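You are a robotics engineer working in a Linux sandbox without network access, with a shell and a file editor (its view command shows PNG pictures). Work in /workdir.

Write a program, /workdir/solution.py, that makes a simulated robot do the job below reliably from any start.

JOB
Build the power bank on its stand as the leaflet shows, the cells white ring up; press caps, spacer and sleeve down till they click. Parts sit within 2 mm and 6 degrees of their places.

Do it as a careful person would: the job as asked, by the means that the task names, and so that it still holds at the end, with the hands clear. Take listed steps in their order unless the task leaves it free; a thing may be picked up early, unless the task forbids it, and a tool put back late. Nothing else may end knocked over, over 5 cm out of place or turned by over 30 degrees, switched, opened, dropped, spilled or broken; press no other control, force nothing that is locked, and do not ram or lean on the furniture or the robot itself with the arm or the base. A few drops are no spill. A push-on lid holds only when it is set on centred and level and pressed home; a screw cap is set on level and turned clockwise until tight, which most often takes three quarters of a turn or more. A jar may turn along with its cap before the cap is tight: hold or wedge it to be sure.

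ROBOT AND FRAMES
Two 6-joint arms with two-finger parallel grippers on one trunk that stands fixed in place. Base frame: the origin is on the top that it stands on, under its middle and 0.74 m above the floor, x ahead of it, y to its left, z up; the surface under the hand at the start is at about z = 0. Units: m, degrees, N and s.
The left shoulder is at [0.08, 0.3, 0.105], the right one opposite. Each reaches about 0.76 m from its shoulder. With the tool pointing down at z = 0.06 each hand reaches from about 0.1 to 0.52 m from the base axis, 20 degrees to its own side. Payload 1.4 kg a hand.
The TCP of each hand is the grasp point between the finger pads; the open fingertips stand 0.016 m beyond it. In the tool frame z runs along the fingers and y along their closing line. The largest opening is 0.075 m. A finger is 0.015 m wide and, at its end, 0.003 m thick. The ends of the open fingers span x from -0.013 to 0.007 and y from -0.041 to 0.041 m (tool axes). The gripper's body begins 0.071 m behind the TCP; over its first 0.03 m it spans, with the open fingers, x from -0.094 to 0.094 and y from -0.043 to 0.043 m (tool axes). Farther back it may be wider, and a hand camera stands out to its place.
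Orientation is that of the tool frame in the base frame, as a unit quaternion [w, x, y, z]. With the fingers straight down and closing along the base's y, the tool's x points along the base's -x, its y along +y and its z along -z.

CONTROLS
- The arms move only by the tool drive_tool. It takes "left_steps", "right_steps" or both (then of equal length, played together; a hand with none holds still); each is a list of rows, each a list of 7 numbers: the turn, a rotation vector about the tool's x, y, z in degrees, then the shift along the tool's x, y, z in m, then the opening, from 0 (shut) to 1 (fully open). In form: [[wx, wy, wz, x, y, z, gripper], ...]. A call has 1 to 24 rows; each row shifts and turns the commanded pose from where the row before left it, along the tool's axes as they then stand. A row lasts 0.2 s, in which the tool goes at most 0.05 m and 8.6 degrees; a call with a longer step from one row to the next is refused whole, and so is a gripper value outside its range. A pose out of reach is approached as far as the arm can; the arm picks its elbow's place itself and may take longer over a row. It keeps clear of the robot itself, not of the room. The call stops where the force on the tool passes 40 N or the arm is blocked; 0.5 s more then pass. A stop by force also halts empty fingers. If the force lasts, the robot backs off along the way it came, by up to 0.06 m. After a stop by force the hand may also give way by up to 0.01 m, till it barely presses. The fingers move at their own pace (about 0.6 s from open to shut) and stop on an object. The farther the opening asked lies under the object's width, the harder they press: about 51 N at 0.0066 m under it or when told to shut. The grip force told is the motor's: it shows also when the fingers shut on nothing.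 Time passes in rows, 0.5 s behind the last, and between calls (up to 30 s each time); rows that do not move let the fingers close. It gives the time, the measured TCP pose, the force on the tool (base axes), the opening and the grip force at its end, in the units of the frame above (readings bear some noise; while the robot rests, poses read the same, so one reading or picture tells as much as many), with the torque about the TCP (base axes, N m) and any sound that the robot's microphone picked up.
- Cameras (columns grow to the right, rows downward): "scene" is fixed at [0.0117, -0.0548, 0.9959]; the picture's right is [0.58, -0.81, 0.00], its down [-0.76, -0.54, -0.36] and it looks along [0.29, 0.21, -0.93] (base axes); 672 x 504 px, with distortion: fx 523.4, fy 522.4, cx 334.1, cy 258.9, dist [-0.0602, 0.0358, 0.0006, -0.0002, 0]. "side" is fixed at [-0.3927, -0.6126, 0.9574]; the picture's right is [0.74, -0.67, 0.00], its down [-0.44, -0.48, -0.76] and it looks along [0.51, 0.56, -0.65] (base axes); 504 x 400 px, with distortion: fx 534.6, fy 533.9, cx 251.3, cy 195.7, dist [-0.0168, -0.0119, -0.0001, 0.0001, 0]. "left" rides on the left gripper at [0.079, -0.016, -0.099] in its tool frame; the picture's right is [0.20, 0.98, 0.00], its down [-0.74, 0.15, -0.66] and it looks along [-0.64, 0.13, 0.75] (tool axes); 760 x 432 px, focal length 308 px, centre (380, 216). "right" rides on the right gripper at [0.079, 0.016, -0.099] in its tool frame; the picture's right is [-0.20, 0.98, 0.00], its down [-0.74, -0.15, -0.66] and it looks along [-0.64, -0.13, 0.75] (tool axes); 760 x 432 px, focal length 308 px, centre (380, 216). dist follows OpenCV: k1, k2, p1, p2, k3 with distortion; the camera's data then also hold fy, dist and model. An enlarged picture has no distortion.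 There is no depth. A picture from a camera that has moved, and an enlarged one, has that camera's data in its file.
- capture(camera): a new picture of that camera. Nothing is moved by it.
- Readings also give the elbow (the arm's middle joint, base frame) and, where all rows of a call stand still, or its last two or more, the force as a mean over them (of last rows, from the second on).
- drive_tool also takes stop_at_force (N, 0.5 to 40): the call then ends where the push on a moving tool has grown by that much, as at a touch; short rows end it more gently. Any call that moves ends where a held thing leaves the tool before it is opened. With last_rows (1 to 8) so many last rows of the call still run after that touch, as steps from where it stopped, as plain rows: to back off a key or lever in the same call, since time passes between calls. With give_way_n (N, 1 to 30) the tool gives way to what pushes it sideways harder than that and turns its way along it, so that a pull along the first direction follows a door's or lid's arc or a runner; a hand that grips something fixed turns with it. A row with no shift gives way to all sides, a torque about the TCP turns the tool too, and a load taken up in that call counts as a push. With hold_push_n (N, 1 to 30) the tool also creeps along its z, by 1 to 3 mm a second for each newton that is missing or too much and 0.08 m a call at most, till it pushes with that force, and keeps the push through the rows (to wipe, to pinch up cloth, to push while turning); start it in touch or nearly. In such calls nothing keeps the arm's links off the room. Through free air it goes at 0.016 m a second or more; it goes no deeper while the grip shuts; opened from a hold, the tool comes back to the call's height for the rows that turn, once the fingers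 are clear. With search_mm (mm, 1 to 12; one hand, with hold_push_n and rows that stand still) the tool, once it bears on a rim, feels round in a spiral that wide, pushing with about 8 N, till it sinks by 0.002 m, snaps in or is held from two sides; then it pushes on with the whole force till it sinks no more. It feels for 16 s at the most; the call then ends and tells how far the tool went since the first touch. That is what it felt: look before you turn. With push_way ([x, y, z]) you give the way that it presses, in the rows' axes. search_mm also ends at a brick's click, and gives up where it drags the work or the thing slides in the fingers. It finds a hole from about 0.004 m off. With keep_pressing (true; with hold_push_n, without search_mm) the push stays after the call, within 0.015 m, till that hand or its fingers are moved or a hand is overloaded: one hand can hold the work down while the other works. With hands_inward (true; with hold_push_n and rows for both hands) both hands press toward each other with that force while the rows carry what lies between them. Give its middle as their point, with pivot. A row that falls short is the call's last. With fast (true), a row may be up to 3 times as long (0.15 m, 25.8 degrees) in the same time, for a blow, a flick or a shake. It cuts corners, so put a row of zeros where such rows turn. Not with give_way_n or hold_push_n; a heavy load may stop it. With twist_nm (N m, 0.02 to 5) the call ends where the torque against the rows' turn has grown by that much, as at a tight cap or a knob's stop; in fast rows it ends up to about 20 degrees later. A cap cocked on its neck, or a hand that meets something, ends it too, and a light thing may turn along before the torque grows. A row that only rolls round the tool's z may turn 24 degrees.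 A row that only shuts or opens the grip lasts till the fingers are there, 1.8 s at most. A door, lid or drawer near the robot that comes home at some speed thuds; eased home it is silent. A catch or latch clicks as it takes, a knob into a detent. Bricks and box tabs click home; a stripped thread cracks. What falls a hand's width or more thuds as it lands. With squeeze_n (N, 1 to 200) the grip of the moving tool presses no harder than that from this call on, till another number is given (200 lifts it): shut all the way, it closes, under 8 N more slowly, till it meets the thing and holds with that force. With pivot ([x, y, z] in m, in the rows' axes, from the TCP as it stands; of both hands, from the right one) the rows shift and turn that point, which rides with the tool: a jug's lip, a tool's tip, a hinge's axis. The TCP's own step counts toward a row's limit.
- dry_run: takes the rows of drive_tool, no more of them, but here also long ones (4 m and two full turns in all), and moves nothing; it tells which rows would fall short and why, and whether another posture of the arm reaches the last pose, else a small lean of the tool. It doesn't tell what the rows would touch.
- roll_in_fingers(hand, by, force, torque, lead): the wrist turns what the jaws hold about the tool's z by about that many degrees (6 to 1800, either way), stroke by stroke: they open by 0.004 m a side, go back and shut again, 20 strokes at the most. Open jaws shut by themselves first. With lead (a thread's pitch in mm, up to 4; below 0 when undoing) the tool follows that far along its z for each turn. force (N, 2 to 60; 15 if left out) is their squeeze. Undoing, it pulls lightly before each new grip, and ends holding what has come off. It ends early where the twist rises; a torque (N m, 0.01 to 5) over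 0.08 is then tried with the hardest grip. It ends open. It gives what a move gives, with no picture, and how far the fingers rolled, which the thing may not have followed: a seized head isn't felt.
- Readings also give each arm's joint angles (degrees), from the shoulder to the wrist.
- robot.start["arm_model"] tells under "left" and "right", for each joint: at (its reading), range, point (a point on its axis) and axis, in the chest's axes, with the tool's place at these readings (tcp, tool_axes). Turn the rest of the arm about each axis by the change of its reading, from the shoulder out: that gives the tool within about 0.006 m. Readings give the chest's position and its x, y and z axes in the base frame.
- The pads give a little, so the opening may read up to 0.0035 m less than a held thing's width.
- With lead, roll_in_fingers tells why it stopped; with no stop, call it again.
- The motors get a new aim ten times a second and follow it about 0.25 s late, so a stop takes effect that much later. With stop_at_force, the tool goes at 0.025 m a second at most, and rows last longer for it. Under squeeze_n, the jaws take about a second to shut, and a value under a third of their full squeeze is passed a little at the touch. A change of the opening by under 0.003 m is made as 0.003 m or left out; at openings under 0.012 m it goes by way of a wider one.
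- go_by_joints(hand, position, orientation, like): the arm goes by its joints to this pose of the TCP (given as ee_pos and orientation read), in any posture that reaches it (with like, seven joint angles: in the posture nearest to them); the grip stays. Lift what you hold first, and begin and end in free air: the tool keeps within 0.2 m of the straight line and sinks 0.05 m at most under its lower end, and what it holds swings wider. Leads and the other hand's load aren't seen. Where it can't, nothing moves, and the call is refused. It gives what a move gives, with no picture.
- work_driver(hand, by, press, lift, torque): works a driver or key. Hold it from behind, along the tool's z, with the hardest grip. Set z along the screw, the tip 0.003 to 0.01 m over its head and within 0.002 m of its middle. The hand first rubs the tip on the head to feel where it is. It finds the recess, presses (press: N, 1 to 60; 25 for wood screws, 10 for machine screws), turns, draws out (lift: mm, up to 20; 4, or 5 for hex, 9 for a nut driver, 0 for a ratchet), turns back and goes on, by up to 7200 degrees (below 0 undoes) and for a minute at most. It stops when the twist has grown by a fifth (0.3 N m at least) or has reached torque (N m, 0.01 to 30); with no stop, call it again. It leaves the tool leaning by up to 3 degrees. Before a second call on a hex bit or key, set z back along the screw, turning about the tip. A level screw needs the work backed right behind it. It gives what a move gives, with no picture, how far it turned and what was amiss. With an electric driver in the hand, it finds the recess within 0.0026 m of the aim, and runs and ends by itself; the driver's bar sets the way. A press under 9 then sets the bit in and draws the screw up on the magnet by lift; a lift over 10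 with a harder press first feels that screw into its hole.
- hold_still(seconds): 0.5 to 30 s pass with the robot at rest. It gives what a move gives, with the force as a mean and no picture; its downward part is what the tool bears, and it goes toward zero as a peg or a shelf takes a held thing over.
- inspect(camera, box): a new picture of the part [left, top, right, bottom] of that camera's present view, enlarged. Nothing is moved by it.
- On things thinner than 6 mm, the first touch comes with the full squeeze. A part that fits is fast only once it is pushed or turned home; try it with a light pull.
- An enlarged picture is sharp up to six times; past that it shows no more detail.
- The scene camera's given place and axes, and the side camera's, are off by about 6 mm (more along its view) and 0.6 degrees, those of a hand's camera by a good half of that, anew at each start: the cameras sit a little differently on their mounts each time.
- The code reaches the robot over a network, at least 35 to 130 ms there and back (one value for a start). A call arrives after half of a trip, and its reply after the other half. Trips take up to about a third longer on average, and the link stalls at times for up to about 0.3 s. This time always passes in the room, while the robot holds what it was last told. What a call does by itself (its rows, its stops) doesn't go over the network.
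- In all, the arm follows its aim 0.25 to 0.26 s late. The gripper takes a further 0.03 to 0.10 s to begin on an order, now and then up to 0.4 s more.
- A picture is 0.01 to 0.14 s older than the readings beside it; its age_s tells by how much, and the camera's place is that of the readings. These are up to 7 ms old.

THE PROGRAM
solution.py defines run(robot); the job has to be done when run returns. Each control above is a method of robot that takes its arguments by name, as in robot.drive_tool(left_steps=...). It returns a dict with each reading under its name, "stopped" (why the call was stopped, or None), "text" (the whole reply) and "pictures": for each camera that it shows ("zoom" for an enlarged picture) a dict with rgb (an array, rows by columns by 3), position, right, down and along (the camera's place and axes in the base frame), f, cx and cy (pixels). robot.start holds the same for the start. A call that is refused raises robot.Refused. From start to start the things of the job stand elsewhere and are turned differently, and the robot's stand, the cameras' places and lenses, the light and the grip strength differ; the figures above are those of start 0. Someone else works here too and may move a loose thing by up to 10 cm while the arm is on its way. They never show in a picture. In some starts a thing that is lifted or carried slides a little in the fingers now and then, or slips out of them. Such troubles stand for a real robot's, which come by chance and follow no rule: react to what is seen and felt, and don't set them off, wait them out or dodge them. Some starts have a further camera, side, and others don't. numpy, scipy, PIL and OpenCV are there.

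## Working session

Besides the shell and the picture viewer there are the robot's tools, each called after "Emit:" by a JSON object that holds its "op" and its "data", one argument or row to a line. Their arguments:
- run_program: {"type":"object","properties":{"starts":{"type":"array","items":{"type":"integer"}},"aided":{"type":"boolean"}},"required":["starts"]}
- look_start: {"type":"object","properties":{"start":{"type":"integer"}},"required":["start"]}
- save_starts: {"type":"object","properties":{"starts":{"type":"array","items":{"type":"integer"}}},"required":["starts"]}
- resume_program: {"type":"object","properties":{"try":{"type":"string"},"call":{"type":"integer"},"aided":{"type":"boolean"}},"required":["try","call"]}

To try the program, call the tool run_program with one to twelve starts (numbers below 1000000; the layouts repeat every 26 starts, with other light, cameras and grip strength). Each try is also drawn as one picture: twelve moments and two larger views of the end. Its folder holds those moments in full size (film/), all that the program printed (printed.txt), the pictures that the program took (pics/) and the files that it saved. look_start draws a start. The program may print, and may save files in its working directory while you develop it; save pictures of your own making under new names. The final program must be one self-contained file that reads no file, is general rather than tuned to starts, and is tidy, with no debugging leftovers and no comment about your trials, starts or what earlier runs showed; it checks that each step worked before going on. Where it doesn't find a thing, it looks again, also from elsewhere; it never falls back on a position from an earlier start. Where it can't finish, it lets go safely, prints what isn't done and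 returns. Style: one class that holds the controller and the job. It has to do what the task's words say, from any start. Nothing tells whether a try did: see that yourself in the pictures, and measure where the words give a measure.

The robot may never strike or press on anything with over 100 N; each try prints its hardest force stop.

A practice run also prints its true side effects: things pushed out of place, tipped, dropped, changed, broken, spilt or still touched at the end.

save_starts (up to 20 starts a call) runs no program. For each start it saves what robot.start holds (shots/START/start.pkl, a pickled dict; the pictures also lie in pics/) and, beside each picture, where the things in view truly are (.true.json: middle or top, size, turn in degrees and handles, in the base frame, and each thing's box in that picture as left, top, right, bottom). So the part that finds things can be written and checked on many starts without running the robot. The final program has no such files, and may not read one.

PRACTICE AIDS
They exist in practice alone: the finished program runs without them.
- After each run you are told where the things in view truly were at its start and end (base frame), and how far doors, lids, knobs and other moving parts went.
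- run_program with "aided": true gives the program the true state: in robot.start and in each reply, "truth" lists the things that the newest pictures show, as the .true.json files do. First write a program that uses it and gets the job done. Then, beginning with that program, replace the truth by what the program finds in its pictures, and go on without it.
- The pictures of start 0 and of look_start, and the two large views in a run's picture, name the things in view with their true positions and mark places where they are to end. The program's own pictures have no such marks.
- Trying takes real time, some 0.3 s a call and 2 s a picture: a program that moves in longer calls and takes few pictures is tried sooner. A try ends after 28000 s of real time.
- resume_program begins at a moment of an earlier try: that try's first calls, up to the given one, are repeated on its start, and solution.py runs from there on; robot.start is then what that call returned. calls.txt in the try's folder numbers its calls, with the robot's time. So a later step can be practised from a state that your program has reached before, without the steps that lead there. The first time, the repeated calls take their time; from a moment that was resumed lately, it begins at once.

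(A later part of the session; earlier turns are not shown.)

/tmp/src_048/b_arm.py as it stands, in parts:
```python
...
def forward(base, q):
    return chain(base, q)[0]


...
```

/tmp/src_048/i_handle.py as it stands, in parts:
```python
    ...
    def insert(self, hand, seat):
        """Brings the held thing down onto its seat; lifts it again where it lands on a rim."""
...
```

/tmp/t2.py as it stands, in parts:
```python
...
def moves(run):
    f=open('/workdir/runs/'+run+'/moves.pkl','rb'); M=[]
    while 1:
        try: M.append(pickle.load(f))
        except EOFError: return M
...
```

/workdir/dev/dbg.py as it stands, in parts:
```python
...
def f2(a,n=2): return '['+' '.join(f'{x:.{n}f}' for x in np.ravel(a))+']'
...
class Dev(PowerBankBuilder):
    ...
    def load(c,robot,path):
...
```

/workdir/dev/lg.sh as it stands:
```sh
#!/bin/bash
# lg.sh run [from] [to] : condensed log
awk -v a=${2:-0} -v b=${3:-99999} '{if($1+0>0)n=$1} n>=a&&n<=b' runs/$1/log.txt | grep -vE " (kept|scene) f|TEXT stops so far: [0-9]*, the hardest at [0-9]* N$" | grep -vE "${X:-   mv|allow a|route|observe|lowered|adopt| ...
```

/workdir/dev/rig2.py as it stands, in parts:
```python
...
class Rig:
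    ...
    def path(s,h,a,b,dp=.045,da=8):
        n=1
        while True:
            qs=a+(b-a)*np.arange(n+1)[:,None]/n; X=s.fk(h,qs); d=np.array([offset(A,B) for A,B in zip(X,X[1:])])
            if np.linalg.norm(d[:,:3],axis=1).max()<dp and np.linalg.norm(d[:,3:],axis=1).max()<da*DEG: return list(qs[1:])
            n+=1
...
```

Emit:
{"op": "run_program", "data": {
  "starts": [42,44,49,52,53,54,55,57,58,60,62,63],
  "aided": true
}}

```text
start 42: the program ran to its end; ended at 812 s after 487 calls; force stops 0; side effects: none; picture: runs/048_start42/film.png
truly, at the start (base frame, m): steel assembly stand middle [0.304, 0.161, 0.009], turned 86.0 degrees; copper contact plate middle [0.255, 0.384, 0.015], turned -103.0 degrees; purple round cell middle [0.381, 0.106, 0.033], turned -54.0 degrees; purple round cell middle [0.182, -0.1, 0.033], turned 134.0 degrees; purple round cell middle [0.392, 0.027, 0.033], turned -114.0 degrees; purple round cell middle [0.225, 0.063, 0.033], turned -160.0 degrees; purple round cell middle [0.152, 0.043, 0.033], turned 115.0 degrees; red cell bridge middle [0.436, 0.208, 0.008], turned 132.0 degrees; green charger board middle [0.364, 0.359, 0.018], turned -103.0 degrees; black foot cap middle [0.2, 0.396, 0.018], turned -103.0 degrees; white cell spacer middle [0.184, 0.127, 0.011], turned 1.0 degrees; blue metal sleeve middle [0.466, -0.094, 0.015], turned -67.0 degrees; grey top cap middle [0.248, -0.074, 0.004], turned -81.0 degrees; orange dust cap middle [0.175, 0.172, 0.005], turned -11.0 degrees; orange dust cap middle [0.273, 0.012, 0.005], turned 151.0 degrees; teal phone back middle [0.324, -0.39, 0.031], turned -90.0 degrees
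truly, at the end (base frame, m): steel assembly stand middle [0.304, 0.161, 0.009], turned 86.0 degrees; copper contact plate middle [0.304, 0.162, 0.021], turned 86.0 degrees; purple round cell middle [0.304, 0.161, 0.055], turned 164.0 degrees; purple round cell middle [0.305, 0.183, 0.055], turned -169.0 degrees; purple round cell middle [0.306, 0.203, 0.055], turned 108.0 degrees; purple round cell middle [0.302, 0.141, 0.055], turned -173.0 degrees; purple round cell middle [0.301, 0.12, 0.055], turned 129.0 degrees; red cell bridge middle [0.304, 0.162, 0.087], turned 86.0 degrees; green charger board middle [0.303, 0.161, 0.095], turned 86.0 degrees; black foot cap middle [0.304, 0.161, 0.019], turned 86.0 degrees; white cell spacer middle [0.304, 0.161, 0.032], turned -94.0 degrees; blue metal sleeve middle [0.304, 0.161, 0.062], turned -94.0 degrees; grey top cap middle [0.304, 0.161, 0.105], turned -94.0 degrees; orange dust cap middle [0.305, 0.187, 0.108], turned 86.0 degrees; orange dust cap middle [0.302, 0.136, 0.108], turned 86.0 degrees; long parts board middle [0.282, 0.378, 0.007], turned -103.0 degrees
cell: the left arm was stopped: stopped in row 6 (left hand): the held thing left the tool; the commanded pose is now the measured one
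The power bank is built.

start 44: the program ran to its end; ended at 1243 s after 777 calls; force stops 0; side effects: none; picture: runs/048_start44/film.png
truly, at the start (base frame, m): steel assembly stand middle [0.363, 0.243, 0.009], turned -59.0 degrees; copper contact plate middle [0.194, 0.476, 0.015], turned -103.0 degrees; purple round cell middle [0.433, 0.385, 0.033], turned -172.0 degrees; purple round cell middle [0.213, -0.026, 0.033], turned 63.0 degrees; purple round cell middle [0.228, 0.132, 0.033], turned 165.0 degrees; purple round cell middle [0.464, 0.233, 0.033], turned 106.0 degrees; purple round cell middle [0.22, 0.09, 0.033], turned 99.0 degrees; red cell bridge middle [0.28, 0.554, 0.011], turned -103.0 degrees; green charger board middle [0.303, 0.451, 0.018], turned -103.0 degrees; black foot cap middle [0.139, 0.488, 0.018], turned -103.0 degrees; white cell spacer middle [0.175, 0.208, 0.011], turned 127.0 degrees; blue metal sleeve middle [0.443, 0.024, 0.015], turned 87.0 degrees; grey top cap middle [0.278, 0.019, 0.004], turned 79.0 degrees; orange dust cap middle [0.199, 0.014, 0.005], turned -64.0 degrees; orange dust cap middle [0.387, -0.1, 0.005], turned -19.0 degrees; teal phone back middle [0.324, -0.29, 0.031], turned -90.0 degrees
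truly, at the end (base frame, m): steel assembly stand middle [0.363, 0.243, 0.009], turned -59.0 degrees; copper contact plate middle [0.363, 0.243, 0.021], turned 121.0 degrees; purple round cell middle [0.352, 0.261, 0.055], turned 107.0 degrees; purple round cell middle [0.363, 0.243, 0.055], turned 42.0 degrees; purple round cell middle [0.374, 0.225, 0.055], turned 110.0 degrees; purple round cell middle [0.341, 0.279, 0.055], turned -35.0 degrees; purple round cell middle [0.385, 0.207, 0.055], turned 49.0 degrees; red cell bridge middle [0.363, 0.243, 0.087], turned 121.0 degrees; green charger board middle [0.363, 0.243, 0.095], turned 122.0 degrees; black foot cap middle [0.363, 0.243, 0.019], turned 121.0 degrees; white cell spacer middle [0.363, 0.243, 0.032], turned 121.0 degrees; blue metal sleeve middle [0.363, 0.243, 0.062], turned 121.0 degrees; grey top cap middle [0.363, 0.243, 0.105], turned 121.0 degrees; orange dust cap middle [0.376, 0.221, 0.108], turned -58.0 degrees; orange dust cap middle [0.349, 0.265, 0.108], turned -59.0 degrees; long parts board middle [0.221, 0.47, 0.007], turned -103.0 degrees
foot cap: the left arm was stopped: stopped in row 6 (left hand): the held thing left the tool; the commanded pose is now the measured one
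cell: the left arm was stopped: stopped in row 6 (left hand): the held thing left the tool; the commanded pose is now the measured one
sleeve: the right arm would meet the robot
dust cap: the dust cap is not where it was let go
dust cap: the dust cap does not go in
The power bank is built.

start 49: the program ran to its end; ended at 845 s after 495 calls; force stops 0; side effects: none; picture: runs/048_start49/film.png
truly, at the start (base frame, m): steel assembly stand middle [0.315, 0.148, 0.009], turned 98.0 degrees; copper contact plate middle [0.259, 0.344, 0.015], turned -85.0 degrees; purple round cell middle [0.235, -0.059, 0.033], turned -90.0 degrees; purple round cell middle [0.138, -0.085, 0.033], turned 78.0 degrees; purple round cell middle [0.141, -0.131, 0.033], turned -151.0 degrees; purple round cell middle [0.464, -0.19, 0.033], turned 124.0 degrees; purple round cell middle [0.474, -0.108, 0.033], turned -23.0 degrees; red cell bridge middle [0.111, 0.169, 0.008], turned -175.0 degrees; green charger board middle [0.371, 0.354, 0.018], turned -85.0 degrees; black foot cap middle [0.203, 0.339, 0.018], turned -85.0 degrees; white cell spacer middle [0.472, 0.197, 0.011], turned 93.0 degrees; blue metal sleeve middle [0.42, -0.038, 0.043], turned -90.0 degrees; grey top cap middle [0.098, 0.089, 0.004], turned 10.0 degrees; orange dust cap middle [0.423, 0.18, 0.005], turned -18.0 degrees; orange dust cap middle [0.429, 0.091, 0.005], turned -43.0 degrees; teal phone back middle [0.324, -0.39, 0.031], turned -90.0 degrees
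truly, at the end (base frame, m): steel assembly stand middle [0.315, 0.148, 0.009], turned 98.0 degrees; copper contact plate middle [0.315, 0.148, 0.021], turned 98.0 degrees; purple round cell middle [0.318, 0.127, 0.055], turned -4.0 degrees; purple round cell middle [0.32, 0.107, 0.055], turned 14.0 degrees; purple round cell middle [0.315, 0.148, 0.055], turned 94.0 degrees; purple round cell middle [0.312, 0.169, 0.055], turned 174.0 degrees; purple round cell middle [0.309, 0.19, 0.055], turned 85.0 degrees; red cell bridge middle [0.315, 0.148, 0.087], turned 98.0 degrees; green charger board middle [0.315, 0.148, 0.095], turned 98.0 degrees; black foot cap middle [0.315, 0.148, 0.019], turned 98.0 degrees; white cell spacer middle [0.315, 0.148, 0.032], turned 98.0 degrees; blue metal sleeve middle [0.315, 0.148, 0.062], turned -82.0 degrees; grey top cap middle [0.315, 0.148, 0.105], turned 98.0 degrees; orange dust cap middle [0.318, 0.122, 0.108], turned -81.0 degrees; orange dust cap middle [0.311, 0.174, 0.108], turned -83.0 degrees; long parts board middle [0.287, 0.346, 0.007], turned -85.0 degrees
The power bank is built.

start 52: the program ran to its end; ended at 773 s after 475 calls; force stops 0; side effects: none; picture: runs/048_start52/film.png
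truly, at the start (base frame, m): steel assembly stand middle [0.276, 0.114, 0.009], turned -171.0 degrees; copper contact plate middle [0.26, 0.334, 0.015], turned -116.0 degrees; purple round cell middle [0.047, 0.105, 0.033], turned 92.0 degrees; purple round cell middle [0.416, -0.122, 0.033], turned -12.0 degrees; purple round cell middle [0.447, 0.064, 0.033], turned 91.0 degrees; purple round cell middle [0.386, 0.137, 0.033], turned 151.0 degrees; purple round cell middle [0.454, 0.113, 0.033], turned 128.0 degrees; red cell bridge middle [0.466, 0.3, 0.008], turned -89.0 degrees; green charger board middle [0.361, 0.285, 0.018], turned -116.0 degrees; black foot cap middle [0.21, 0.358, 0.018], turned -116.0 degrees; white cell spacer middle [0.112, -0.001, 0.011], turned -58.0 degrees; blue metal sleeve middle [0.455, -0.024, 0.043], turned -94.0 degrees; grey top cap middle [0.205, -0.016, 0.004], turned -119.0 degrees; orange dust cap middle [0.258, -0.11, 0.005], turned 24.0 degrees; orange dust cap middle [0.125, 0.169, 0.005], turned -95.0 degrees; teal phone back middle [0.324, -0.39, 0.031], turned -90.0 degrees
truly, at the end (base frame, m): steel assembly stand middle [0.276, 0.114, 0.009], turned -171.0 degrees; copper contact plate middle [0.276, 0.114, 0.021], turned -171.0 degrees; purple round cell middle [0.317, 0.121, 0.055], turned 89.0 degrees; purple round cell middle [0.235, 0.107, 0.055], turned -57.0 degrees; purple round cell middle [0.255, 0.111, 0.055], turned 168.0 degrees; purple round cell middle [0.297, 0.117, 0.055], turned -158.0 degrees; purple round cell middle [0.276, 0.114, 0.055], turned 48.0 degrees; red cell bridge middle [0.276, 0.114, 0.087], turned 9.0 degrees; green charger board middle [0.276, 0.114, 0.095], turned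 -171.0 degrees; black foot cap middle [0.276, 0.114, 0.019], turned -171.0 degrees; white cell spacer middle [0.276, 0.114, 0.032], turned 9.0 degrees; blue metal sleeve middle [0.276, 0.114, 0.062], turned 9.0 degrees; grey top cap middle [0.276, 0.114, 0.105], turned 9.0 degrees; orange dust cap middle [0.25, 0.11, 0.108], turned 9.0 degrees; orange dust cap middle [0.302, 0.118, 0.108], turned 10.0 degrees; long parts board middle [0.285, 0.321, 0.007], turned -116.0 degrees
spacer: the spacer is not where it was
The power bank is built.

start 53: the program crashed; ended at 908 s after 546 calls; force stops 0; side effects: none; picture: runs/048_start53/film.png
truly, at the start (base frame, m): steel assembly stand middle [0.281, 0.144, 0.009], turned 89.0 degrees; copper contact plate middle [0.244, 0.339, 0.015], turned -101.0 degrees; purple round cell middle [0.206, 0.196, 0.033], turned 35.0 degrees; purple round cell middle [0.276, -0.154, 0.033], turned -83.0 degrees; purple round cell middle [0.242, -0.079, 0.033], turned 174.0 degrees; purple round cell middle [0.368, 0.077, 0.033], turned 75.0 degrees; purple round cell middle [0.297, -0.052, 0.033], turned -24.0 degrees; red cell bridge middle [0.444, 0.143, 0.008], turned 62.0 degrees; green charger board middle [0.354, 0.319, 0.018], turned -101.0 degrees; black foot cap middle [0.189, 0.35, 0.018], turned -101.0 degrees; white cell spacer middle [0.441, -0.136, 0.011], turned -135.0 degrees; blue metal sleeve middle [0.17, -0.16, 0.015], turned 4.0 degrees; grey top cap middle [0.189, 0.002, 0.004], turned 163.0 degrees; orange dust cap middle [0.109, 0.181, 0.005], turned 170.0 degrees; orange dust cap middle [0.133, -0.069, 0.005], turned -91.0 degrees; teal phone back middle [0.324, -0.39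, 0.031], turned -90.0 degrees
truly, at the end (base frame, m): steel assembly stand middle [0.281, 0.144, 0.009], turned 89.0 degrees; copper contact plate middle [0.281, 0.144, 0.021], turned 89.0 degrees; purple round cell middle [0.28, 0.102, 0.055], turned 76.0 degrees; purple round cell middle [0.282, 0.165, 0.055], turned -81.0 degrees; purple round cell middle [0.281, 0.123, 0.055], turned -92.0 degrees; purple round cell middle [0.282, 0.186, 0.055], turned 88.0 degrees; purple round cell middle [0.281, 0.144, 0.055], turned 48.0 degrees; red cell bridge middle [0.281, 0.144, 0.087], turned 89.0 degrees; green charger board middle [0.281, 0.144, 0.095], turned 89.0 degrees; black foot cap middle [0.281, 0.144, 0.019], turned 89.0 degrees; white cell spacer middle [0.281, 0.144, 0.032], turned -91.0 degrees; blue metal sleeve middle [0.281, 0.144, 0.062], turned 89.0 degrees; grey top cap middle [0.281, 0.144, 0.105], turned 89.0 degrees; orange dust cap middle [0.286, 0.159, 0.113], turned -64.0 degrees; orange dust cap middle [0.281, 0.118, 0.108], turned -91.0 degrees; long parts board middle [0.271, 0.334, 0.007], turned -101.0 degrees
spacer: the spacer is not where it was
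cell: the cell is not where it was
cell: the left arm is blocked
Traceback (most recent call last):
  File "solution.py", line 6, in run
    Full(robot).run()
    ~~~~~~~~~~~~~~~^^
  File "ALL", line 2339, in run
    self.build()
    ~~~~~~~~~~^^
  File "solution.py", line 4, in build
    def build(s): s.snap('survey'); super().build()
                                    ~~~~~~~~~~~~~^^
  File "ALL", line 2307, in build
    self.fit(*self.fetch(part))
    ~~~~~~~~^^^^^^^^^^^^^^^^^^^
  File "ALL", line 2210, in fit
    for along in (0, 0.3, -0.3) * (home and part.press != 'held'):
                 ~~~~~~~~~~~~~~~^~~~~~~~~~~~~~~~~~~~~~~~~~~~~~~~~
TypeError: can't multiply sequence by non-int of type 'numpy.bool'

start 54: the program ran to its end; ended at 1007 s after 583 calls; force stops 1, the hardest at 54 N; side effects: none; picture: runs/048_start54/film.png
truly, at the start (base frame, m): steel assembly stand middle [0.301, 0.261, 0.009], turned -92.0 degrees; copper contact plate middle [0.209, 0.465, 0.015], turned -84.0 degrees; purple round cell middle [0.212, -0.078, 0.033], turned 80.0 degrees; purple round cell middle [0.283, 0.053, 0.033], turned -93.0 degrees; purple round cell middle [0.141, 0.137, 0.033], turned -8.0 degrees; purple round cell middle [0.164, 0.002, 0.033], turned 98.0 degrees; purple round cell middle [0.126, 0.182, 0.033], turned -138.0 degrees; red cell bridge middle [0.193, 0.174, 0.008], turned -97.0 degrees; green charger board middle [0.32, 0.478, 0.018], turned -84.0 degrees; black foot cap middle [0.153, 0.459, 0.018], turned -84.0 degrees; white cell spacer middle [0.412, 0.278, 0.011], turned -64.0 degrees; blue metal sleeve middle [0.438, 0.111, 0.015], turned 113.0 degrees; grey top cap middle [0.141, 0.066, 0.004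], turned 12.0 degrees; orange dust cap middle [0.531, -0.021, 0.005], turned 69.0 degrees; orange dust cap middle [0.18, 0.275, 0.005], turned 147.0 degrees; teal phone back middle [0.324, -0.29, 0.031], turned -90.0 degrees
truly, at the end (base frame, m): steel assembly stand middle [0.301, 0.261, 0.009], turned -92.0 degrees; purple round cell middle [0.3, 0.219, 0.055], turned -20.0 degrees; purple round cell middle [0.302, 0.26, 0.055], turned 107.0 degrees; purple round cell middle [0.303, 0.281, 0.055], turned -93.0 degrees; purple round cell middle [0.301, 0.239, 0.055], turned 73.0 degrees; red cell bridge middle [0.301, 0.26, 0.087], turned 87.0 degrees; green charger board middle [0.301, 0.26, 0.095], turned 88.0 degrees; black foot cap middle [0.301, 0.261, 0.019], turned 88.0 degrees; white cell spacer middle [0.301, 0.261, 0.032], turned 87.0 degrees; blue metal sleeve middle [0.301, 0.261, 0.062], turned -93.0 degrees; grey top cap middle [0.301, 0.261, 0.105], turned 87.0 degrees; orange dust cap middle [0.303, 0.287, 0.108], turned 86.0 degrees; orange dust cap middle [0.3, 0.235, 0.108], turned 88.0 degrees; long parts board middle [0.237, 0.468, 0.007], turned -84.0 degrees; teal phone back middle [0.324, -0.29, 0.031], turned -90.0 degrees; new socket board middle [0.289, -0.155, 0.015], turned -90.0 degrees
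cell: the left arm was stopped: stopped in row 6 (left hand): the held thing left the tool; the commanded pose is now the measured one
The power bank is built.

start 55: the program ran to its end; ended at 771 s after 449 calls; force stops 0; side effects: none; picture: runs/048_start55/film.png
truly, at the start (base frame, m): steel assembly stand middle [0.344, 0.017, 0.009], turned 171.0 degrees; copper contact plate middle [0.31, 0.269, 0.015], turned -64.0 degrees; purple round cell middle [0.209, -0.342, 0.033], turned 149.0 degrees; purple round cell middle [0.22, -0.251, 0.033], turned -8.0 degrees; purple round cell middle [0.238, -0.086, 0.033], turned 64.0 degrees; purple round cell middle [0.517, -0.208, 0.033], turned 88.0 degrees; purple round cell middle [0.46, -0.06, 0.033], turned 162.0 degrees; red cell bridge middle [0.254, 0.128, 0.008], turned 10.0 degrees; green charger board middle [0.41, 0.319, 0.018], turned -64.0 degrees; black foot cap middle [0.259, 0.244, 0.018], turned -64.0 degrees; white cell spacer middle [0.114, 0.006, 0.011], turned 109.0 degrees; blue metal sleeve middle [0.421, -0.2, 0.043], turned -84.0 degrees; grey top cap middle [0.128, -0.16, 0.004], turned -98.0 degrees; orange dust cap middle [0.408, -0.288, 0.005], turned 164.0 degrees; orange dust cap middle [0.235, 0.036, 0.005], turned -135.0 degrees; long parts board middle [0.335, 0.282, 0.007], turned -64.0 degrees
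truly, at the end (base frame, m): steel assembly stand middle [0.344, 0.017, 0.009], turned 171.0 degrees; copper contact plate middle [0.344, 0.017, 0.021], turned -10.0 degrees; purple round cell middle [0.344, 0.016, 0.055], turned 10.0 degrees; purple round cell middle [0.323, 0.02, 0.055], turned 163.0 degrees; purple round cell middle [0.302, 0.023, 0.055], turned 73.0 degrees; purple round cell middle [0.364, 0.013, 0.055], turned 97.0 degrees; purple round cell middle [0.385, 0.01, 0.055], turned 100.0 degrees; red cell bridge middle [0.344, 0.017, 0.087], turned -9.0 degrees; green charger board middle [0.344, 0.017, 0.095], turned -9.0 degrees; black foot cap middle [0.344, 0.017, 0.019], turned -9.0 degrees; white cell spacer middle [0.344, 0.017, 0.032], turned 171.0 degrees; blue metal sleeve middle [0.344, 0.017, 0.062], turned -9.0 degrees; grey top cap middle [0.344, 0.017, 0.105], turned -9.0 degrees; orange dust cap middle [0.369, 0.012, 0.108], turned 170.0 degrees; orange dust cap middle [0.318, 0.021, 0.108], turned -10.0 degrees; long parts board middle [0.335, 0.282, 0.007], turned -64.0 degrees
The power bank is built.

start 57: the program ran to its end; ended at 1000 s after 776 calls; force stops 3, the hardest at 44 N; side effects: none; picture: runs/048_start57/film.png
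truly, at the start (base frame, m): steel assembly stand middle [0.318, 0.335, 0.009], turned -91.0 degrees; copper contact plate middle [0.286, 0.569, 0.015], turned -87.0 degrees; purple round cell middle [0.171, 0.199, 0.033], turned -99.0 degrees; purple round cell middle [0.305, 0.218, 0.033], turned 109.0 degrees; purple round cell middle [0.231, 0.149, 0.033], turned 70.0 degrees; purple round cell middle [0.312, 0.041, 0.033], turned 33.0 degrees; purple round cell middle [0.438, 0.341, 0.033], turned -170.0 degrees; red cell bridge middle [0.097, 0.527, 0.008], turned 76.0 degrees; green charger board middle [0.397, 0.576, 0.018], turned -87.0 degrees; black foot cap middle [0.23, 0.566, 0.018], turned -87.0 degrees; white cell spacer middle [0.158, 0.018, 0.011], turned -1.0 degrees; blue metal sleeve middle [0.474, 0.081, 0.015], turned 163.0 degrees; grey top cap middle [0.167, 0.395, 0.004], turned 63.0 degrees; orange dust cap middle [0.239, 0.377, 0.005], turned -22.0 degrees; teal phone back middle [0.324, -0.19, 0.031], turned -90.0 degrees; black cell holder middle [0.354, 0.155, 0.008], turned -90.0 degrees
truly, at the end (base frame, m): steel assembly stand middle [0.318, 0.335, 0.009], turned -91.0 degrees; copper contact plate middle [0.318, 0.335, 0.021], turned -92.0 degrees; purple round cell middle [0.319, 0.378, 0.055], turned -48.0 degrees; purple round cell middle [0.317, 0.294, 0.055], turned 36.0 degrees; purple round cell middle [0.317, 0.314, 0.055], turned 42.0 degrees; purple round cell middle [0.318, 0.336, 0.055], turned 96.0 degrees; purple round cell middle [0.319, 0.356, 0.055], turned 43.0 degrees; red cell bridge middle [0.318, 0.335, 0.087], turned 88.0 degrees; green charger board middle [0.318, 0.335, 0.095], turned 88.0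 degrees; black foot cap middle [0.318, 0.335, 0.019], turned -91.0 degrees; white cell spacer middle [0.318, 0.335, 0.032], turned 88.0 degrees; blue metal sleeve middle [0.318, 0.335, 0.062], turned 88.0 degrees; grey top cap middle [0.318, 0.335, 0.105], turned -92.0 degrees; orange dust cap middle [0.319, 0.361, 0.108], turned 88.0 degrees; orange dust cap middle [0.124, 0.272, 0.005], turned 179.0 degrees; long parts board middle [0.314, 0.571, 0.007], turned -87.0 degrees
board: the left arm was stopped: stopped in row 9 (left hand): the held thing left the tool; the commanded pose is now the measured one
dust cap: the dust cap was not gripped well
dust cap: the dust cap is not where it was
dust cap: the left arm was stopped: out of reach
dust cap: the left arm was stopped: stopped in row 19 (left hand): the force on the tool passed its limit at 44 N (the readings are from after the stop); the commanded pose is now the measured one
dust cap: the left arm would meet the robot
dust cap: the dust cap is not where it was
dust cap: the left arm would meet the robot
dust cap: the left arm would meet the robot
dust cap: the left arm would meet the robot
dust cap: the left arm would meet the robot
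dust cap: the left arm was stopped: stopped in row 4 (left hand): the force on the tool passed its limit at 43 N (the readings are from after the stop); the commanded pose is now the measured one
dust cap: the left arm would meet the robot
dust cap: the left arm would meet the robot
dust cap: the left arm would meet the robot
Giving up: the dust cap could not be fitted.
Not fitted: dust cap.

start 58: the program ran to its end; ended at 829 s after 494 calls; force stops 0; side effects: none; picture: runs/048_start58/film.png
truly, at the start (base frame, m): steel assembly stand middle [0.152, 0.047, 0.009], turned -100.0 degrees; copper contact plate middle [0.221, 0.375, 0.015], turned -111.0 degrees; purple round cell middle [0.408, -0.216, 0.033], turned -64.0 degrees; purple round cell middle [0.172, 0.18, 0.033], turned 27.0 degrees; purple round cell middle [0.311, 0.065, 0.033], turned 11.0 degrees; purple round cell middle [0.445, 0.039, 0.033], turned -39.0 degrees; purple round cell middle [0.435, 0.179, 0.033], turned 121.0 degrees; red cell bridge middle [0.249, 0.29, 0.013], turned -104.0 degrees; green charger board middle [0.325, 0.335, 0.018], turned -111.0 degrees; black foot cap middle [0.169, 0.395, 0.018], turned -111.0 degrees; white cell spacer middle [0.404, 0.132, 0.011], turned -174.0 degrees; blue metal sleeve middle [0.448, -0.114, 0.015], turned 77.0 degrees; grey top cap middle [0.13, -0.125, 0.004], turned 173.0 degrees; orange dust cap middle [0.142, -0.066, 0.005], turned 106.0 degrees; orange dust cap middle [0.294, 0.007, 0.005], turned 112.0 degrees; teal phone back middle [0.324, -0.39, 0.031], turned -90.0 degrees
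truly, at the end (base frame, m): steel assembly stand middle [0.152, 0.047, 0.009], turned -100.0 degrees; copper contact plate middle [0.152, 0.048, 0.021], turned 80.0 degrees; purple round cell middle [0.159, 0.088, 0.055], turned -64.0 degrees; purple round cell middle [0.148, 0.026, 0.055], turned 81.0 degrees; purple round cell middle [0.144, 0.006, 0.055], turned -38.0 degrees; purple round cell middle [0.155, 0.068, 0.055], turned 144.0 degrees; purple round cell middle [0.152, 0.047, 0.055], turned -9.0 degrees; red cell bridge middle [0.152, 0.047, 0.087], turned 80.0 degrees; green charger board middle [0.152, 0.047, 0.095], turned 80.0 degrees; black foot cap middle [0.152, 0.047, 0.019], turned 80.0 degrees; white cell spacer middle [0.152, 0.047, 0.032], turned 80.0 degrees; blue metal sleeve middle [0.152, 0.047, 0.062], turned 80.0 degrees; grey top cap middle [0.152, 0.047, 0.105], turned 80.0 degrees; orange dust cap middle [0.147, 0.022, 0.108], turned 79.0 degrees; orange dust cap middle [0.156, 0.073, 0.108], turned 81.0 degrees; long parts board middle [0.247, 0.365, 0.007], turned -111.0 degrees
The power bank is built.

start 60: the program ran to its end; ended at 891 s after 532 calls; force stops 0; side effects: none; picture: runs/048_start60/film.png
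truly, at the start (base frame, m): steel assembly stand middle [0.333, 0.049, 0.009], turned -94.0 degrees; copper contact plate middle [0.297, 0.247, 0.015], turned -95.0 degrees; purple round cell middle [-0.005, -0.161, 0.033], turned -149.0 degrees; purple round cell middle [0.153, -0.16, 0.033], turned -177.0 degrees; purple round cell middle [0.276, -0.065, 0.033], turned 93.0 degrees; purple round cell middle [0.141, 0.006, 0.033], turned 80.0 degrees; purple round cell middle [0.446, -0.124, 0.033], turned 169.0 degrees; red cell bridge middle [0.361, 0.216, 0.013], turned 78.0 degrees; green charger board middle [0.409, 0.238, 0.018], turned -95.0 degrees; black foot cap middle [0.241, 0.252, 0.018], turned -95.0 degrees; white cell spacer middle [0.442, -0.025, 0.011], turned -117.0 degrees; blue metal sleeve middle [0.193, -0.277, 0.015], turned 87.0 degrees; grey top cap middle [0.294, -0.188, 0.004], turned -88.0 degrees; orange dust cap middle [0.216, 0.065, 0.005], turned 85.0 degrees; orange dust cap middle [0.182, 0.052, 0.005], turned -18.0 degrees; long parts board middle [0.325, 0.245, 0.007], turned -95.0 degrees
truly, at the end (base frame, m): steel assembly stand middle [0.333, 0.049, 0.009], turned -94.0 degrees; copper contact plate middle [0.333, 0.05, 0.021], turned 86.0 degrees; purple round cell middle [0.336, 0.091, 0.055], turned -66.0 degrees; purple round cell middle [0.333, 0.049, 0.055], turned 169.0 degrees; purple round cell middle [0.331, 0.028, 0.055], turned 59.0 degrees; purple round cell middle [0.329, 0.008, 0.055], turned -47.0 degrees; red cell bridge middle [0.333, 0.05, 0.087], turned -94.0 degrees; green charger board middle [0.333, 0.049, 0.095], turned -94.0 degrees; black foot cap middle [0.333, 0.049, 0.019], turned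 85.0 degrees; white cell spacer middle [0.333, 0.049, 0.032], turned -94.0 degrees; blue metal sleeve middle [0.333, 0.049, 0.062], turned 85.0 degrees; grey top cap middle [0.333, 0.049, 0.105], turned -94.0 degrees; orange dust cap middle [0.331, 0.023, 0.108], turned 85.0 degrees; orange dust cap middle [0.335, 0.075, 0.108], turned -95.0 degrees; long parts board middle [0.325, 0.245, 0.007], turned -95.0 degrees; teal phone back middle [0.324, -0.49, 0.031], turned -90.0 degrees
sleeve: the sleeve was not caught
The power bank is built.

start 62: the program ran to its end; ended at 827 s after 477 calls; force stops 0; side effects: none; picture: runs/048_start62/film.png
truly, at the start (base frame, m): steel assembly stand middle [0.262, 0.122, 0.009], turned -85.0 degrees; copper contact plate middle [0.302, 0.368, 0.015], turned -53.0 degrees; purple round cell middle [0.118, 0.03, 0.033], turned -153.0 degrees; purple round cell middle [0.18, 0.074, 0.033], turned -110.0 degrees; purple round cell middle [0.182, 0.208, 0.033], turned 80.0 degrees; purple round cell middle [0.174, -0.012, 0.033], turned -126.0 degrees; purple round cell middle [0.453, 0.039, 0.033], turned -120.0 degrees; red cell bridge middle [0.405, 0.158, 0.008], turned 144.0 degrees; green charger board middle [0.392, 0.434, 0.018], turned -53.0 degrees; black foot cap middle [0.257, 0.334, 0.018], turned -53.0 degrees; white cell spacer middle [0.113, -0.132, 0.011], turned 118.0 degrees; blue metal sleeve middle [0.464, -0.068, 0.043], turned -90.0 degrees; grey top cap middle [0.224, -0.12, 0.004], turned 56.0 degrees; orange dust cap middle [0.231, -0.035, 0.005], turned -17.0 degrees; orange dust cap middle [0.411, -0.184, 0.005], turned -3.0 degrees; teal phone back middle [0.324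, -0.39, 0.031], turned -90.0 degrees
truly, at the end (base frame, m): steel assembly stand middle [0.262, 0.122, 0.009], turned -85.0 degrees; copper contact plate middle [0.262, 0.122, 0.021], turned -85.0 degrees; purple round cell middle [0.265, 0.08, 0.055], turned -131.0 degrees; purple round cell middle [0.264, 0.101, 0.055], turned -22.0 degrees; purple round cell middle [0.26, 0.143, 0.055], turned 133.0 degrees; purple round cell middle [0.262, 0.122, 0.055], turned -62.0 degrees; purple round cell middle [0.258, 0.164, 0.055], turned 75.0 degrees; red cell bridge middle [0.262, 0.122, 0.087], turned 95.0 degrees; green charger board middle [0.262, 0.122, 0.095], turned -85.0 degrees; black foot cap middle [0.262, 0.122, 0.019], turned 95.0 degrees; white cell spacer middle [0.262, 0.122, 0.032], turned 95.0 degrees; blue metal sleeve middle [0.262, 0.122, 0.062], turned -86.0 degrees; grey top cap middle [0.262, 0.122, 0.105], turned 94.0 degrees; orange dust cap middle [0.26, 0.148, 0.108], turned -87.0 degrees; orange dust cap middle [0.264, 0.096, 0.108], turned 94.0 degrees; long parts board middle [0.324, 0.384, 0.007], turned -53.0 degrees
plate: the left arm was stopped: stopped in row 6 (left hand): the held thing left the tool; the commanded pose is now the measured one
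The power bank is built.

start 63: the program ran to its end; ended at 817 s after 479 calls; force stops 0; side effects: none; picture: runs/048_start63/film.png
truly, at the start (base frame, m): steel assembly stand middle [0.307, 0.039, 0.009], turned -77.0 degrees; copper contact plate middle [0.314, 0.237, 0.015], turned -96.0 degrees; purple round cell middle [0.444, 0.08, 0.033], turned -127.0 degrees; purple round cell middle [0.296, -0.225, 0.033], turned 2.0 degrees; purple round cell middle [0.415, 0.005, 0.033], turned 12.0 degrees; purple round cell middle [0.434, -0.038, 0.033], turned -55.0 degrees; purple round cell middle [0.216, 0.029, 0.033], turned -154.0 degrees; red cell bridge middle [0.14, 0.122, 0.008], turned 100.0 degrees; green charger board middle [0.426, 0.226, 0.018], turned -96.0 degrees; black foot cap middle [0.258, 0.242, 0.018], turned -96.0 degrees; white cell spacer middle [0.302, -0.145, 0.011], turned -89.0 degrees; blue metal sleeve middle [0.474, -0.193, 0.015], turned -30.0 degrees; grey top cap middle [0.172, -0.197, 0.004], turned 101.0 degrees; orange dust cap middle [0.228, -0.272, 0.005], turned -16.0 degrees; orange dust cap middle [0.139, 0.038, 0.005], turned 136.0 degrees; long parts board middle [0.342, 0.234, 0.007], turned -96.0 degrees
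truly, at the end (base frame, m): steel assembly stand middle [0.307, 0.039, 0.009], turned -77.0 degrees; copper contact plate middle [0.307, 0.039, 0.021], turned 102.0 degrees; purple round cell middle [0.312, 0.019, 0.055], turned 175.0 degrees; purple round cell middle [0.298, 0.08, 0.055], turned -5.0 degrees; purple round cell middle [0.307, 0.039, 0.055], turned 89.0 degrees; purple round cell middle [0.302, 0.06, 0.055], turned -92.0 degrees; purple round cell middle [0.316, -0.002, 0.055], turned 152.0 degrees; red cell bridge middle [0.307, 0.039, 0.087], turned 103.0 degrees; green charger board middle [0.307, 0.039, 0.095], turned 103.0 degrees; black foot cap middle [0.307, 0.039, 0.019], turned 103.0 degrees; white cell spacer middle [0.307, 0.039, 0.032], turned -77.0 degrees; blue metal sleeve middle [0.307, 0.039, 0.062], turned 103.0 degrees; grey top cap middle [0.307, 0.039, 0.105], turned 103.0 degrees; orange dust cap middle [0.313, 0.014, 0.108], turned 103.0 degrees; orange dust cap middle [0.301, 0.064, 0.108], turned 103.0 degrees; long parts board middle [0.342, 0.234, 0.007], turned -96.0 degrees
The power bank is built.
```

```bash
cd /workdir; grep -n "SNAP" runs/048_start57/log.txt | tail -12; n=$(grep "SNAP dustcap1" runs/048_start57/log.txt | awk '{print $3}'); X="allow a|adopt|fingers|   mv" W=170 dev/lg.sh 048_start57 $n 640 | head -150
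```

```text
932:SNAP close523 523
1036:SNAP search587 587
1057:SNAP search614 614
1070:SNAP search631 631
1081:SNAP close640 640
1128:SNAP search657 657
1135:SNAP search671 671
1156:SNAP search695 695
1177:SNAP search719 719
1189:SNAP search737 737
1200:SNAP search753 753
1214:SNAP search773 773
443 fitted dust cap True 1
   TRUE dust cap [-26.0 0.5 108.0] [0.104, 0.113] yaw -1.0 tilt 0
SNAP dustcap1 443
443 PLAN dust cap [119 268 0] tilt 0 right w12 skew [-30 0] tip [0 0 6] lean 10 roll 29 cost 56.9 aside
443 route left 0.0 [-9 -3 16 60 -8 13 60 -8 13]
445 route right 0.0 [-60 -7 12 81 35 -9 81 35 -9]
   TEXT every row is in reach
451 observe dust cap right f307 OK m1.00 s1.00 [-0.6 2.3 8.6 1.0 0.1 0.3]
   TEXT every row is in reach
454 observe dust cap right f1230 OK m0.99 s1.00 [-1.1 -1.8 4.5 0.4 0.2 -0.1]
   TEXT every row is in reach
   TEXT every row is in reach
458 lowered [-0.32 -0.77 -3.45 -0.22 -0.01 0.11]
   TEXT every row is in reach
460 lowered [-2.49 0.78 -5.41 -0.49 -0.04 0.23]
   TEXT every row is in reach
462 lowered [-3.25 -0.30 -4.52 -0.27 -0.07 0.29]
   TEXT every row is in reach
464 lowered [-3.08 -2.77 -3.01 0.23 -0.12 0.22]
   TEXT every row is in reach
   TEXT every row is in reach
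468 lowered [-1.35 0.81 -1.79 0.00 -0.04 0.08]
   TEXT every row is in reach
470 lowered [-2.03 0.77 -1.71 0.01 0.01 0.16]
   TEXT every row is in reach
472 lowered [-2.32 0.74 -1.63 0.02 -0.09 0.16]
   TEXT every row is in reach
   TEXT every row is in reach
   TEXT every row is in reach
478 width dust cap 3.10
   TEXT every row is in reach
   TEXT every row is in reach
482 TROUBLE the dust cap was not gripped well
482 route right 0.0 [80 21 0 -60 -8 13 -60 -8 13]
   TEXT every row is in reach
SNAP search497 497
497 PLAN dust cap [119 267 0] tilt 0 left w12 skew [-30 0] tip [0 0 6] lean -10 roll 30 cost 56.6 aside
497 route left 0.0 [60 -7 4 -54 -5 43 -54 -5 43]
   TEXT every row is in reach
500 observe dust cap left f307 NO m0.40 s1.00 [0.8 3.3 0.2 0.1 -0.0 2.7]
500 observe dust cap left f307 NO m0.42 s1.00 [3.0 10.1 -6.8 0.1 0.2 -2.6]
500 LOST dust cap [119 267 5]
500 TROUBLE the dust cap is not where it was
500 route left 0.0 [-54 -4 43 60 -6 4 60 -8 13]
   TEXT every row is in reach
SNAP search514 514
514 rough dust cap [122 275 5]
514 route right 0.0 [-61 -8 11 76 48 -42 76 48 -42]
   TEXT every row is in reach
519 route right 0.0 [76 48 -42 76 48 -41 76 48 -41]
   TEXT every row is in reach
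   TRUTH dust cap [124 272 5] z [-0.003, 0.012] yaw 179.0 tilt 58 | est [116 274 5] yaw 6 tilt 85
SNAP close523 523
523 identify dust cap 85:6/54 94:20/62 84:0/44 95:0/44 90:0/40 89:0/33 0r:32/57 59r:35/62 59r:146/90 90r:7/54 90r:44/64 180r:26/65 91:46/64 88:11/58 58:133/90 121:0/35
523 IDENT True
   TRUTH dust cap [124 272 5] z [-0.003, 0.012] yaw 179.0 tilt 58 | est [115 270 5] yaw -180 tilt 58
523 PLAN dust cap [115 267 3] tilt 58 left w12 skew [0 18] tip [0 0 6] lean 5 roll -60 cost 180.6 aside
523 route right 0.0 [76 48 -40 -60 -8 13 -60 -8 13]
   TEXT every row is in reach
526 route left 0.0 [59 -8 13 36 21 39 36 21 39]
   TEXT every row is in reach
529 observe dust cap left f307 OK m1.00 s1.00 [2.5 -0.9 0.0 -0.0 -0.3 0.3]
   TEXT every row is in reach
532 observe dust cap left f1230 OK m1.00 s1.00 [-0.3 0.2 2.2 0.1 -0.0 -0.0]
   TEXT every row is in reach
   TEXT every row is in reach
   TEXT every row is in reach
   TEXT every row is in reach
540 lowered [-0.09 -8.72 -3.20 1.64 0.26 -0.87]
   TEXT every row is in reach
   TEXT every row is in reach
544 lowered [-0.71 -8.85 -3.15 0.91 0.17 -1.05]
   TEXT every row is in reach
   TEXT every row is in reach
548 lowered [-0.78 -8.56 -3.49 0.73 0.05 -0.71]
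   TEXT every row is in reach
   TEXT every row is in reach
552 lowered [-0.38 -8.63 -3.10 0.89 0.00 -0.55]
   TEXT every row is in reach
   TEXT every row is in reach
556 lowered [0.02 -9.01 -2.72 1.32 0.01 -0.83]
   TEXT every row is in reach
   TEXT every row is in reach
560 lowered [0.33 -9.66 -2.16 1.75 0.19 -1.22]
   TEXT every row is in reach
   TEXT every row is in reach
564 lowered [0.60 -9.85 -1.80 1.84 0.21 -1.07]
   TEXT every row is in reach
   TEXT every row is in reach
   TEXT every row is in reach
   TEXT left hand out of reach, approached as far as the arm can: row 6 (row 6: the arm would meet the robot's body; short by 0.003 m and 0.0 degrees)
   TEXT left hand out of reach, approached as far as the arm can: row 1 (row 1: the arm would meet the robot's body; short by 0.025 m and 6.0 degrees)
571 TROUBLE the left arm was stopped: out of reach
571 route left 0.0 [34 20 47 60 -8 13 60 -8 13]
   TEXT stopped in row 19 (left hand): the force on the tool passed its limit at 44 N (the readings are from after the stop); the commanded pose is now the measured one
573 TROUBLE the left arm was stopped: stopped in row 19 (left hand): the force on the tool passed its limit at 44 N (the readings are from after the stop); the commanded 
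574 route left 0.0 [37 13 38 60 -8 13 60 -8 13]
SNAP search587 587
587 PLAN dust cap [117 268 3] tilt 58 left w12 skew [-15 0] tip [0 0 6] lean -11 roll -44 cost 261.1 aside
587 route left 0.0 [60 -7 12 35 5 45 35 5 45]
   TEXT every row is in reach
590 observe dust cap left f307 OK m1.00 s0.92 [0.7 -0.1 -0.4 0.0 0.7 -0.4]
   TEXT every row is in reach
593 observe dust cap left f1230 OK m1.00 s0.91 [-0.2 -0.1 0.4 0.1 0.1 0.5]
   TEXT every row is in reach
   TEXT every row is in reach
   TEXT left hand would fall short: row 4, 5 (row 4: the arm would meet the robot's body; short by 0.004 m and 0.0 degrees; no clear posture reaches the last pose from he
   TEXT every row is in reach
600 TROUBLE the left arm would meet the robot
600 route left 0.0 [30 6 50 60 -8 13 60 -8 13]
   TEXT every row is in reach
SNAP search614 614
614 PLAN dust cap [118 268 3] tilt 58 left w12 skew [0 0] tip [0 0 6] lean 5 roll -58 cost 305.0 seat -26/-1
614 route left 0.0 [60 -8 12 68 13 49 68 13 49]
   TEXT every row is in reach
617 observe dust cap left f307 NO m0.58 s1.00 [2.1 0.3 0.4 0.0 0.7 -0.6]
617 observe dust cap left f307 OK m0.75 s1.00 [-1.0 0.2 0.2 -0.0 0.2 -0.1]
617 LOST dust cap [118 272 5]
617 TROUBLE the dust cap is not where it was
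617 route left 0.0 [68 12 49 60 -8 13 60 -8 13]
   TEXT every row is in reach
SNAP search631 631
631 rough dust cap [122 274 5]
631 route right 0.0 [-60 -8 12 76 48 -42 76 48 -42]
   TEXT every row is in reach
636 route right 0.0 [76 47 -39 76 48 -42 76 48 -42]
   TEXT every row is in reach
   TRUTH dust cap [124 272 5] z [-0.003, 0.012] yaw 179.0 tilt 58 | est [117 276 5] yaw 0 tilt 84
SNAP close640 640
640 identify dust cap 83:0/39 96:21/62 22:0/0 157:0/0 83:0/45 96:0/44 0r:30/60 59r:28/58 59r:149/90 90r:50/66 90r:45/65 180r:28/66 88:32/62 91:56/67 58:136/90 121:1/51
640 IDENT True
   TRUTH dust cap [124 272 5] z [-0.003, 0.012] yaw 179.0 tilt 58 | est [117 272 5] yaw -180 tilt 58
640 PLAN dust cap [117 269 3] tilt 58 left w12 skew [0 0] tip [0 0 6] lean 5 roll -58 cost 335.5 seat -26/-1
640 route right 0.0 [76 48 -40 -60 -8 13 -60 -8 13]
   TEXT every row is in reach
```

View /workdir/runs/048_start57/film.png

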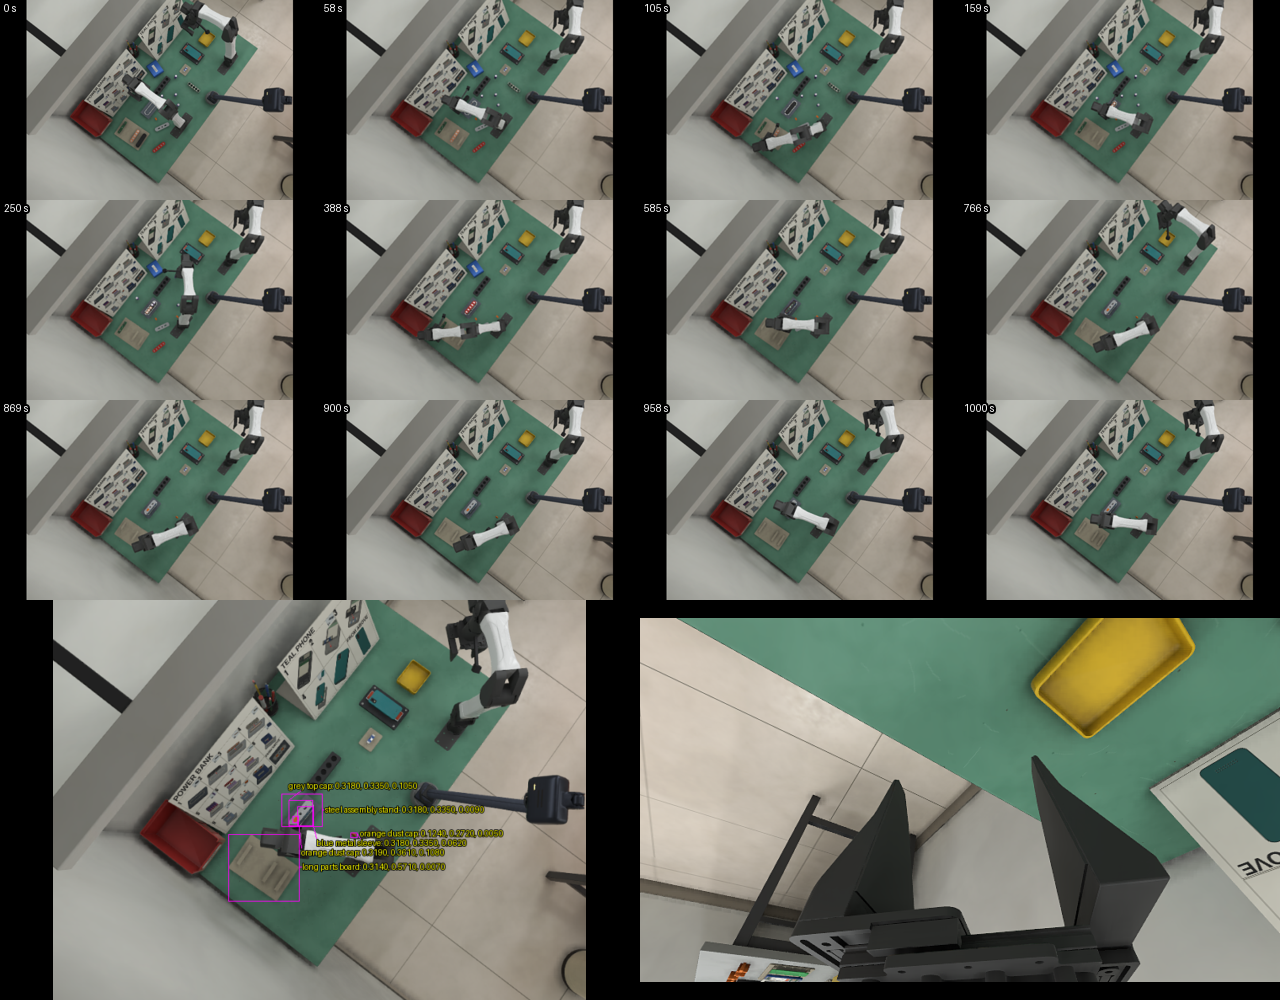

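```bash
cd /workdir; X="allow a|adopt|fingers|every row" W=170 dev/lg.sh 048_start57 470 482; cat > /tmp/a.py <<'E'
import sys; sys.path.insert(0,'/workdir/dev')
from dbg import *
f=open('/workdir/runs/048_start57/moves.pkl','rb')
while 1:
    try: m=pickle.load(f)
    except EOFError: break
    if 468<=m['n']<=482:
        B=BASES[m['hand']]; print(m['n'],m['who'][:3],f2(forward(B,m['r1'])[:3,3]*1e3,1),'cmd',f2(forward(B,m['aims'][-1])[:3,3]*1e3,1),f2(m['F'],1))
E
python3 /tmp/a.py; grep -n "dust cap" runs/045_start5/log.txt | grep -E "PLAN|width|TROUBLE" | cut -c1-170
```

```text
470    mv r 13 t746 d [0.0 0.2 0.0 0.0 0.0 0.0] miss [-0.10 -0.23 0.00 0.00 0.10 0.00] F [0.0 -1.2 3.7]
470 lowered [-2.03 0.77 -1.71 0.01 0.01 0.16]
472    mv r 13 t750 d [0.0 0.2 0.0 0.0 0.0 0.0] miss [0.00 -0.23 0.00 0.00 -0.10 0.00] F [-0.7 -4.9 1.6]
472 lowered [-2.32 0.74 -1.63 0.02 -0.09 0.16]
474    mv r 13 t753 d [0.0 0.2 0.0 0.0 0.0 0.0] miss [0.00 -0.23 0.00 0.00 0.00 0.00] F [0.3 -2.8 3.9]
476    mv r 6 t755 d [0.2 1.1 0.2 -1.2 -0.0 0.0] miss [-0.03 -1.09 -0.06 1.13 0.03 -0.04] F [0.3 -1.4 7.9]
478 width dust cap 3.10
482    mv r 6 t760 d [-0.2 -5.2 2.7 2.5 0.1 -0.2] miss [-0.38 0.70 -0.77 1.30 0.08 0.09] F [0.4 2.9 -0.2]
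482 TROUBLE the dust cap was not gripped well
482 route right 0.0 [80 21 0 -60 -8 13 -60 -8 13]
468 ['follow', 'follow', 'glide'] [127.6 255.1 29.0] cmd [130.0 262.4 21.9] [0.2 -4.8 1.0]
470 ['follow', 'follow', 'approach'] [128.3 255.0 29.1] cmd [128.7 254.6 14.6] [0.0 -1.2 3.7]
472 ['follow', 'follow', 'approach'] [128.6 254.9 29.0] cmd [129.4 254.4 14.0] [-0.7 -4.9 1.6]
474 ['follow', 'follow', 'approach'] [128.6 254.9 29.0] cmd [129.7 254.3 13.5] [0.3 -2.8 3.9]
476 ['follow', 'follow', 'glide'] [126.6 255.1 28.6] cmd [122.9 256.3 2.6] [0.3 -1.4 7.9]
478 ['grip', 'close_on', 'pick'] [127.6 261.7 28.0] cmd [122.9 256.3 2.6] [0.2 -1.8 3.4]
480 ['grip', 'pick', 'fetch'] [127.7 262.2 27.5] cmd [122.9 256.3 2.6] [0.0 -2.7 4.7]
482 ['follow', 'follow', 'glide'] [130.1 244.1 49.1] cmd [131.0 240.8 53.9] [0.4 2.9 -0.2]
104:36 PLAN dust cap [235 378 -0] tilt 0 left w12 skew [0 0] tip [0 0 5] lean -0 roll -0 cost 0.0 seat 26/1
114:45 width dust cap 11.10
164:68 PLAN dust cap [243 392 3] tilt 58 left w12 skew [-30 0] tip [0 0 5] lean -0 roll -28 cost 18.5 aside
175:77 width dust cap 10.50
185:87 PLAN dust cap [260 460 -0] tilt 0 left w12 skew [0 0] tip [0 0 5] lean -0 roll 0 cost 0.0 seat 26/1
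193:93 width dust cap 11.20
395:251 PLAN dust cap [120 268 -0] tilt 0 left w12 skew [0 -18] tip [0 0 7] lean -28 roll 9 cost 33.7 aside
404:267 PLAN dust cap [120 268 -0] tilt 0 left w12 skew [0 -18] tip [0 0 7] lean -28 roll 9 cost 39.5 aside
412:273 width dust cap 11.20
422:283 PLAN dust cap [109 130 0] tilt 0 left w12 skew [0 0] tip [0 0 5] lean 0 roll -0 cost 0.1 seat 26/1
430:289 width dust cap 11.10
477:312 PLAN dust cap [260 197 9] tilt 180 left w6 skew [0 0] tip [0 0 3] lean 20 roll 0 cost 32.6 aside
485:319 width dust cap 10.80
487:TROUBLE2 the dust cap was not gripped well
492:334 PLAN dust cap [259 195 9] tilt 180 left w6 skew [0 0] tip [0 0 3] lean 20 roll 0 cost 37.3 aside
500:340 width dust cap 5.70
517:354 width dust cap 10.70
529:366 PLAN dust cap [169 73 0] tilt 0 left w12 skew [0 0] tip [0 0 5] lean 0 roll 0 cost 0.0 seat -26/1
539:374 width dust cap 10.90
```

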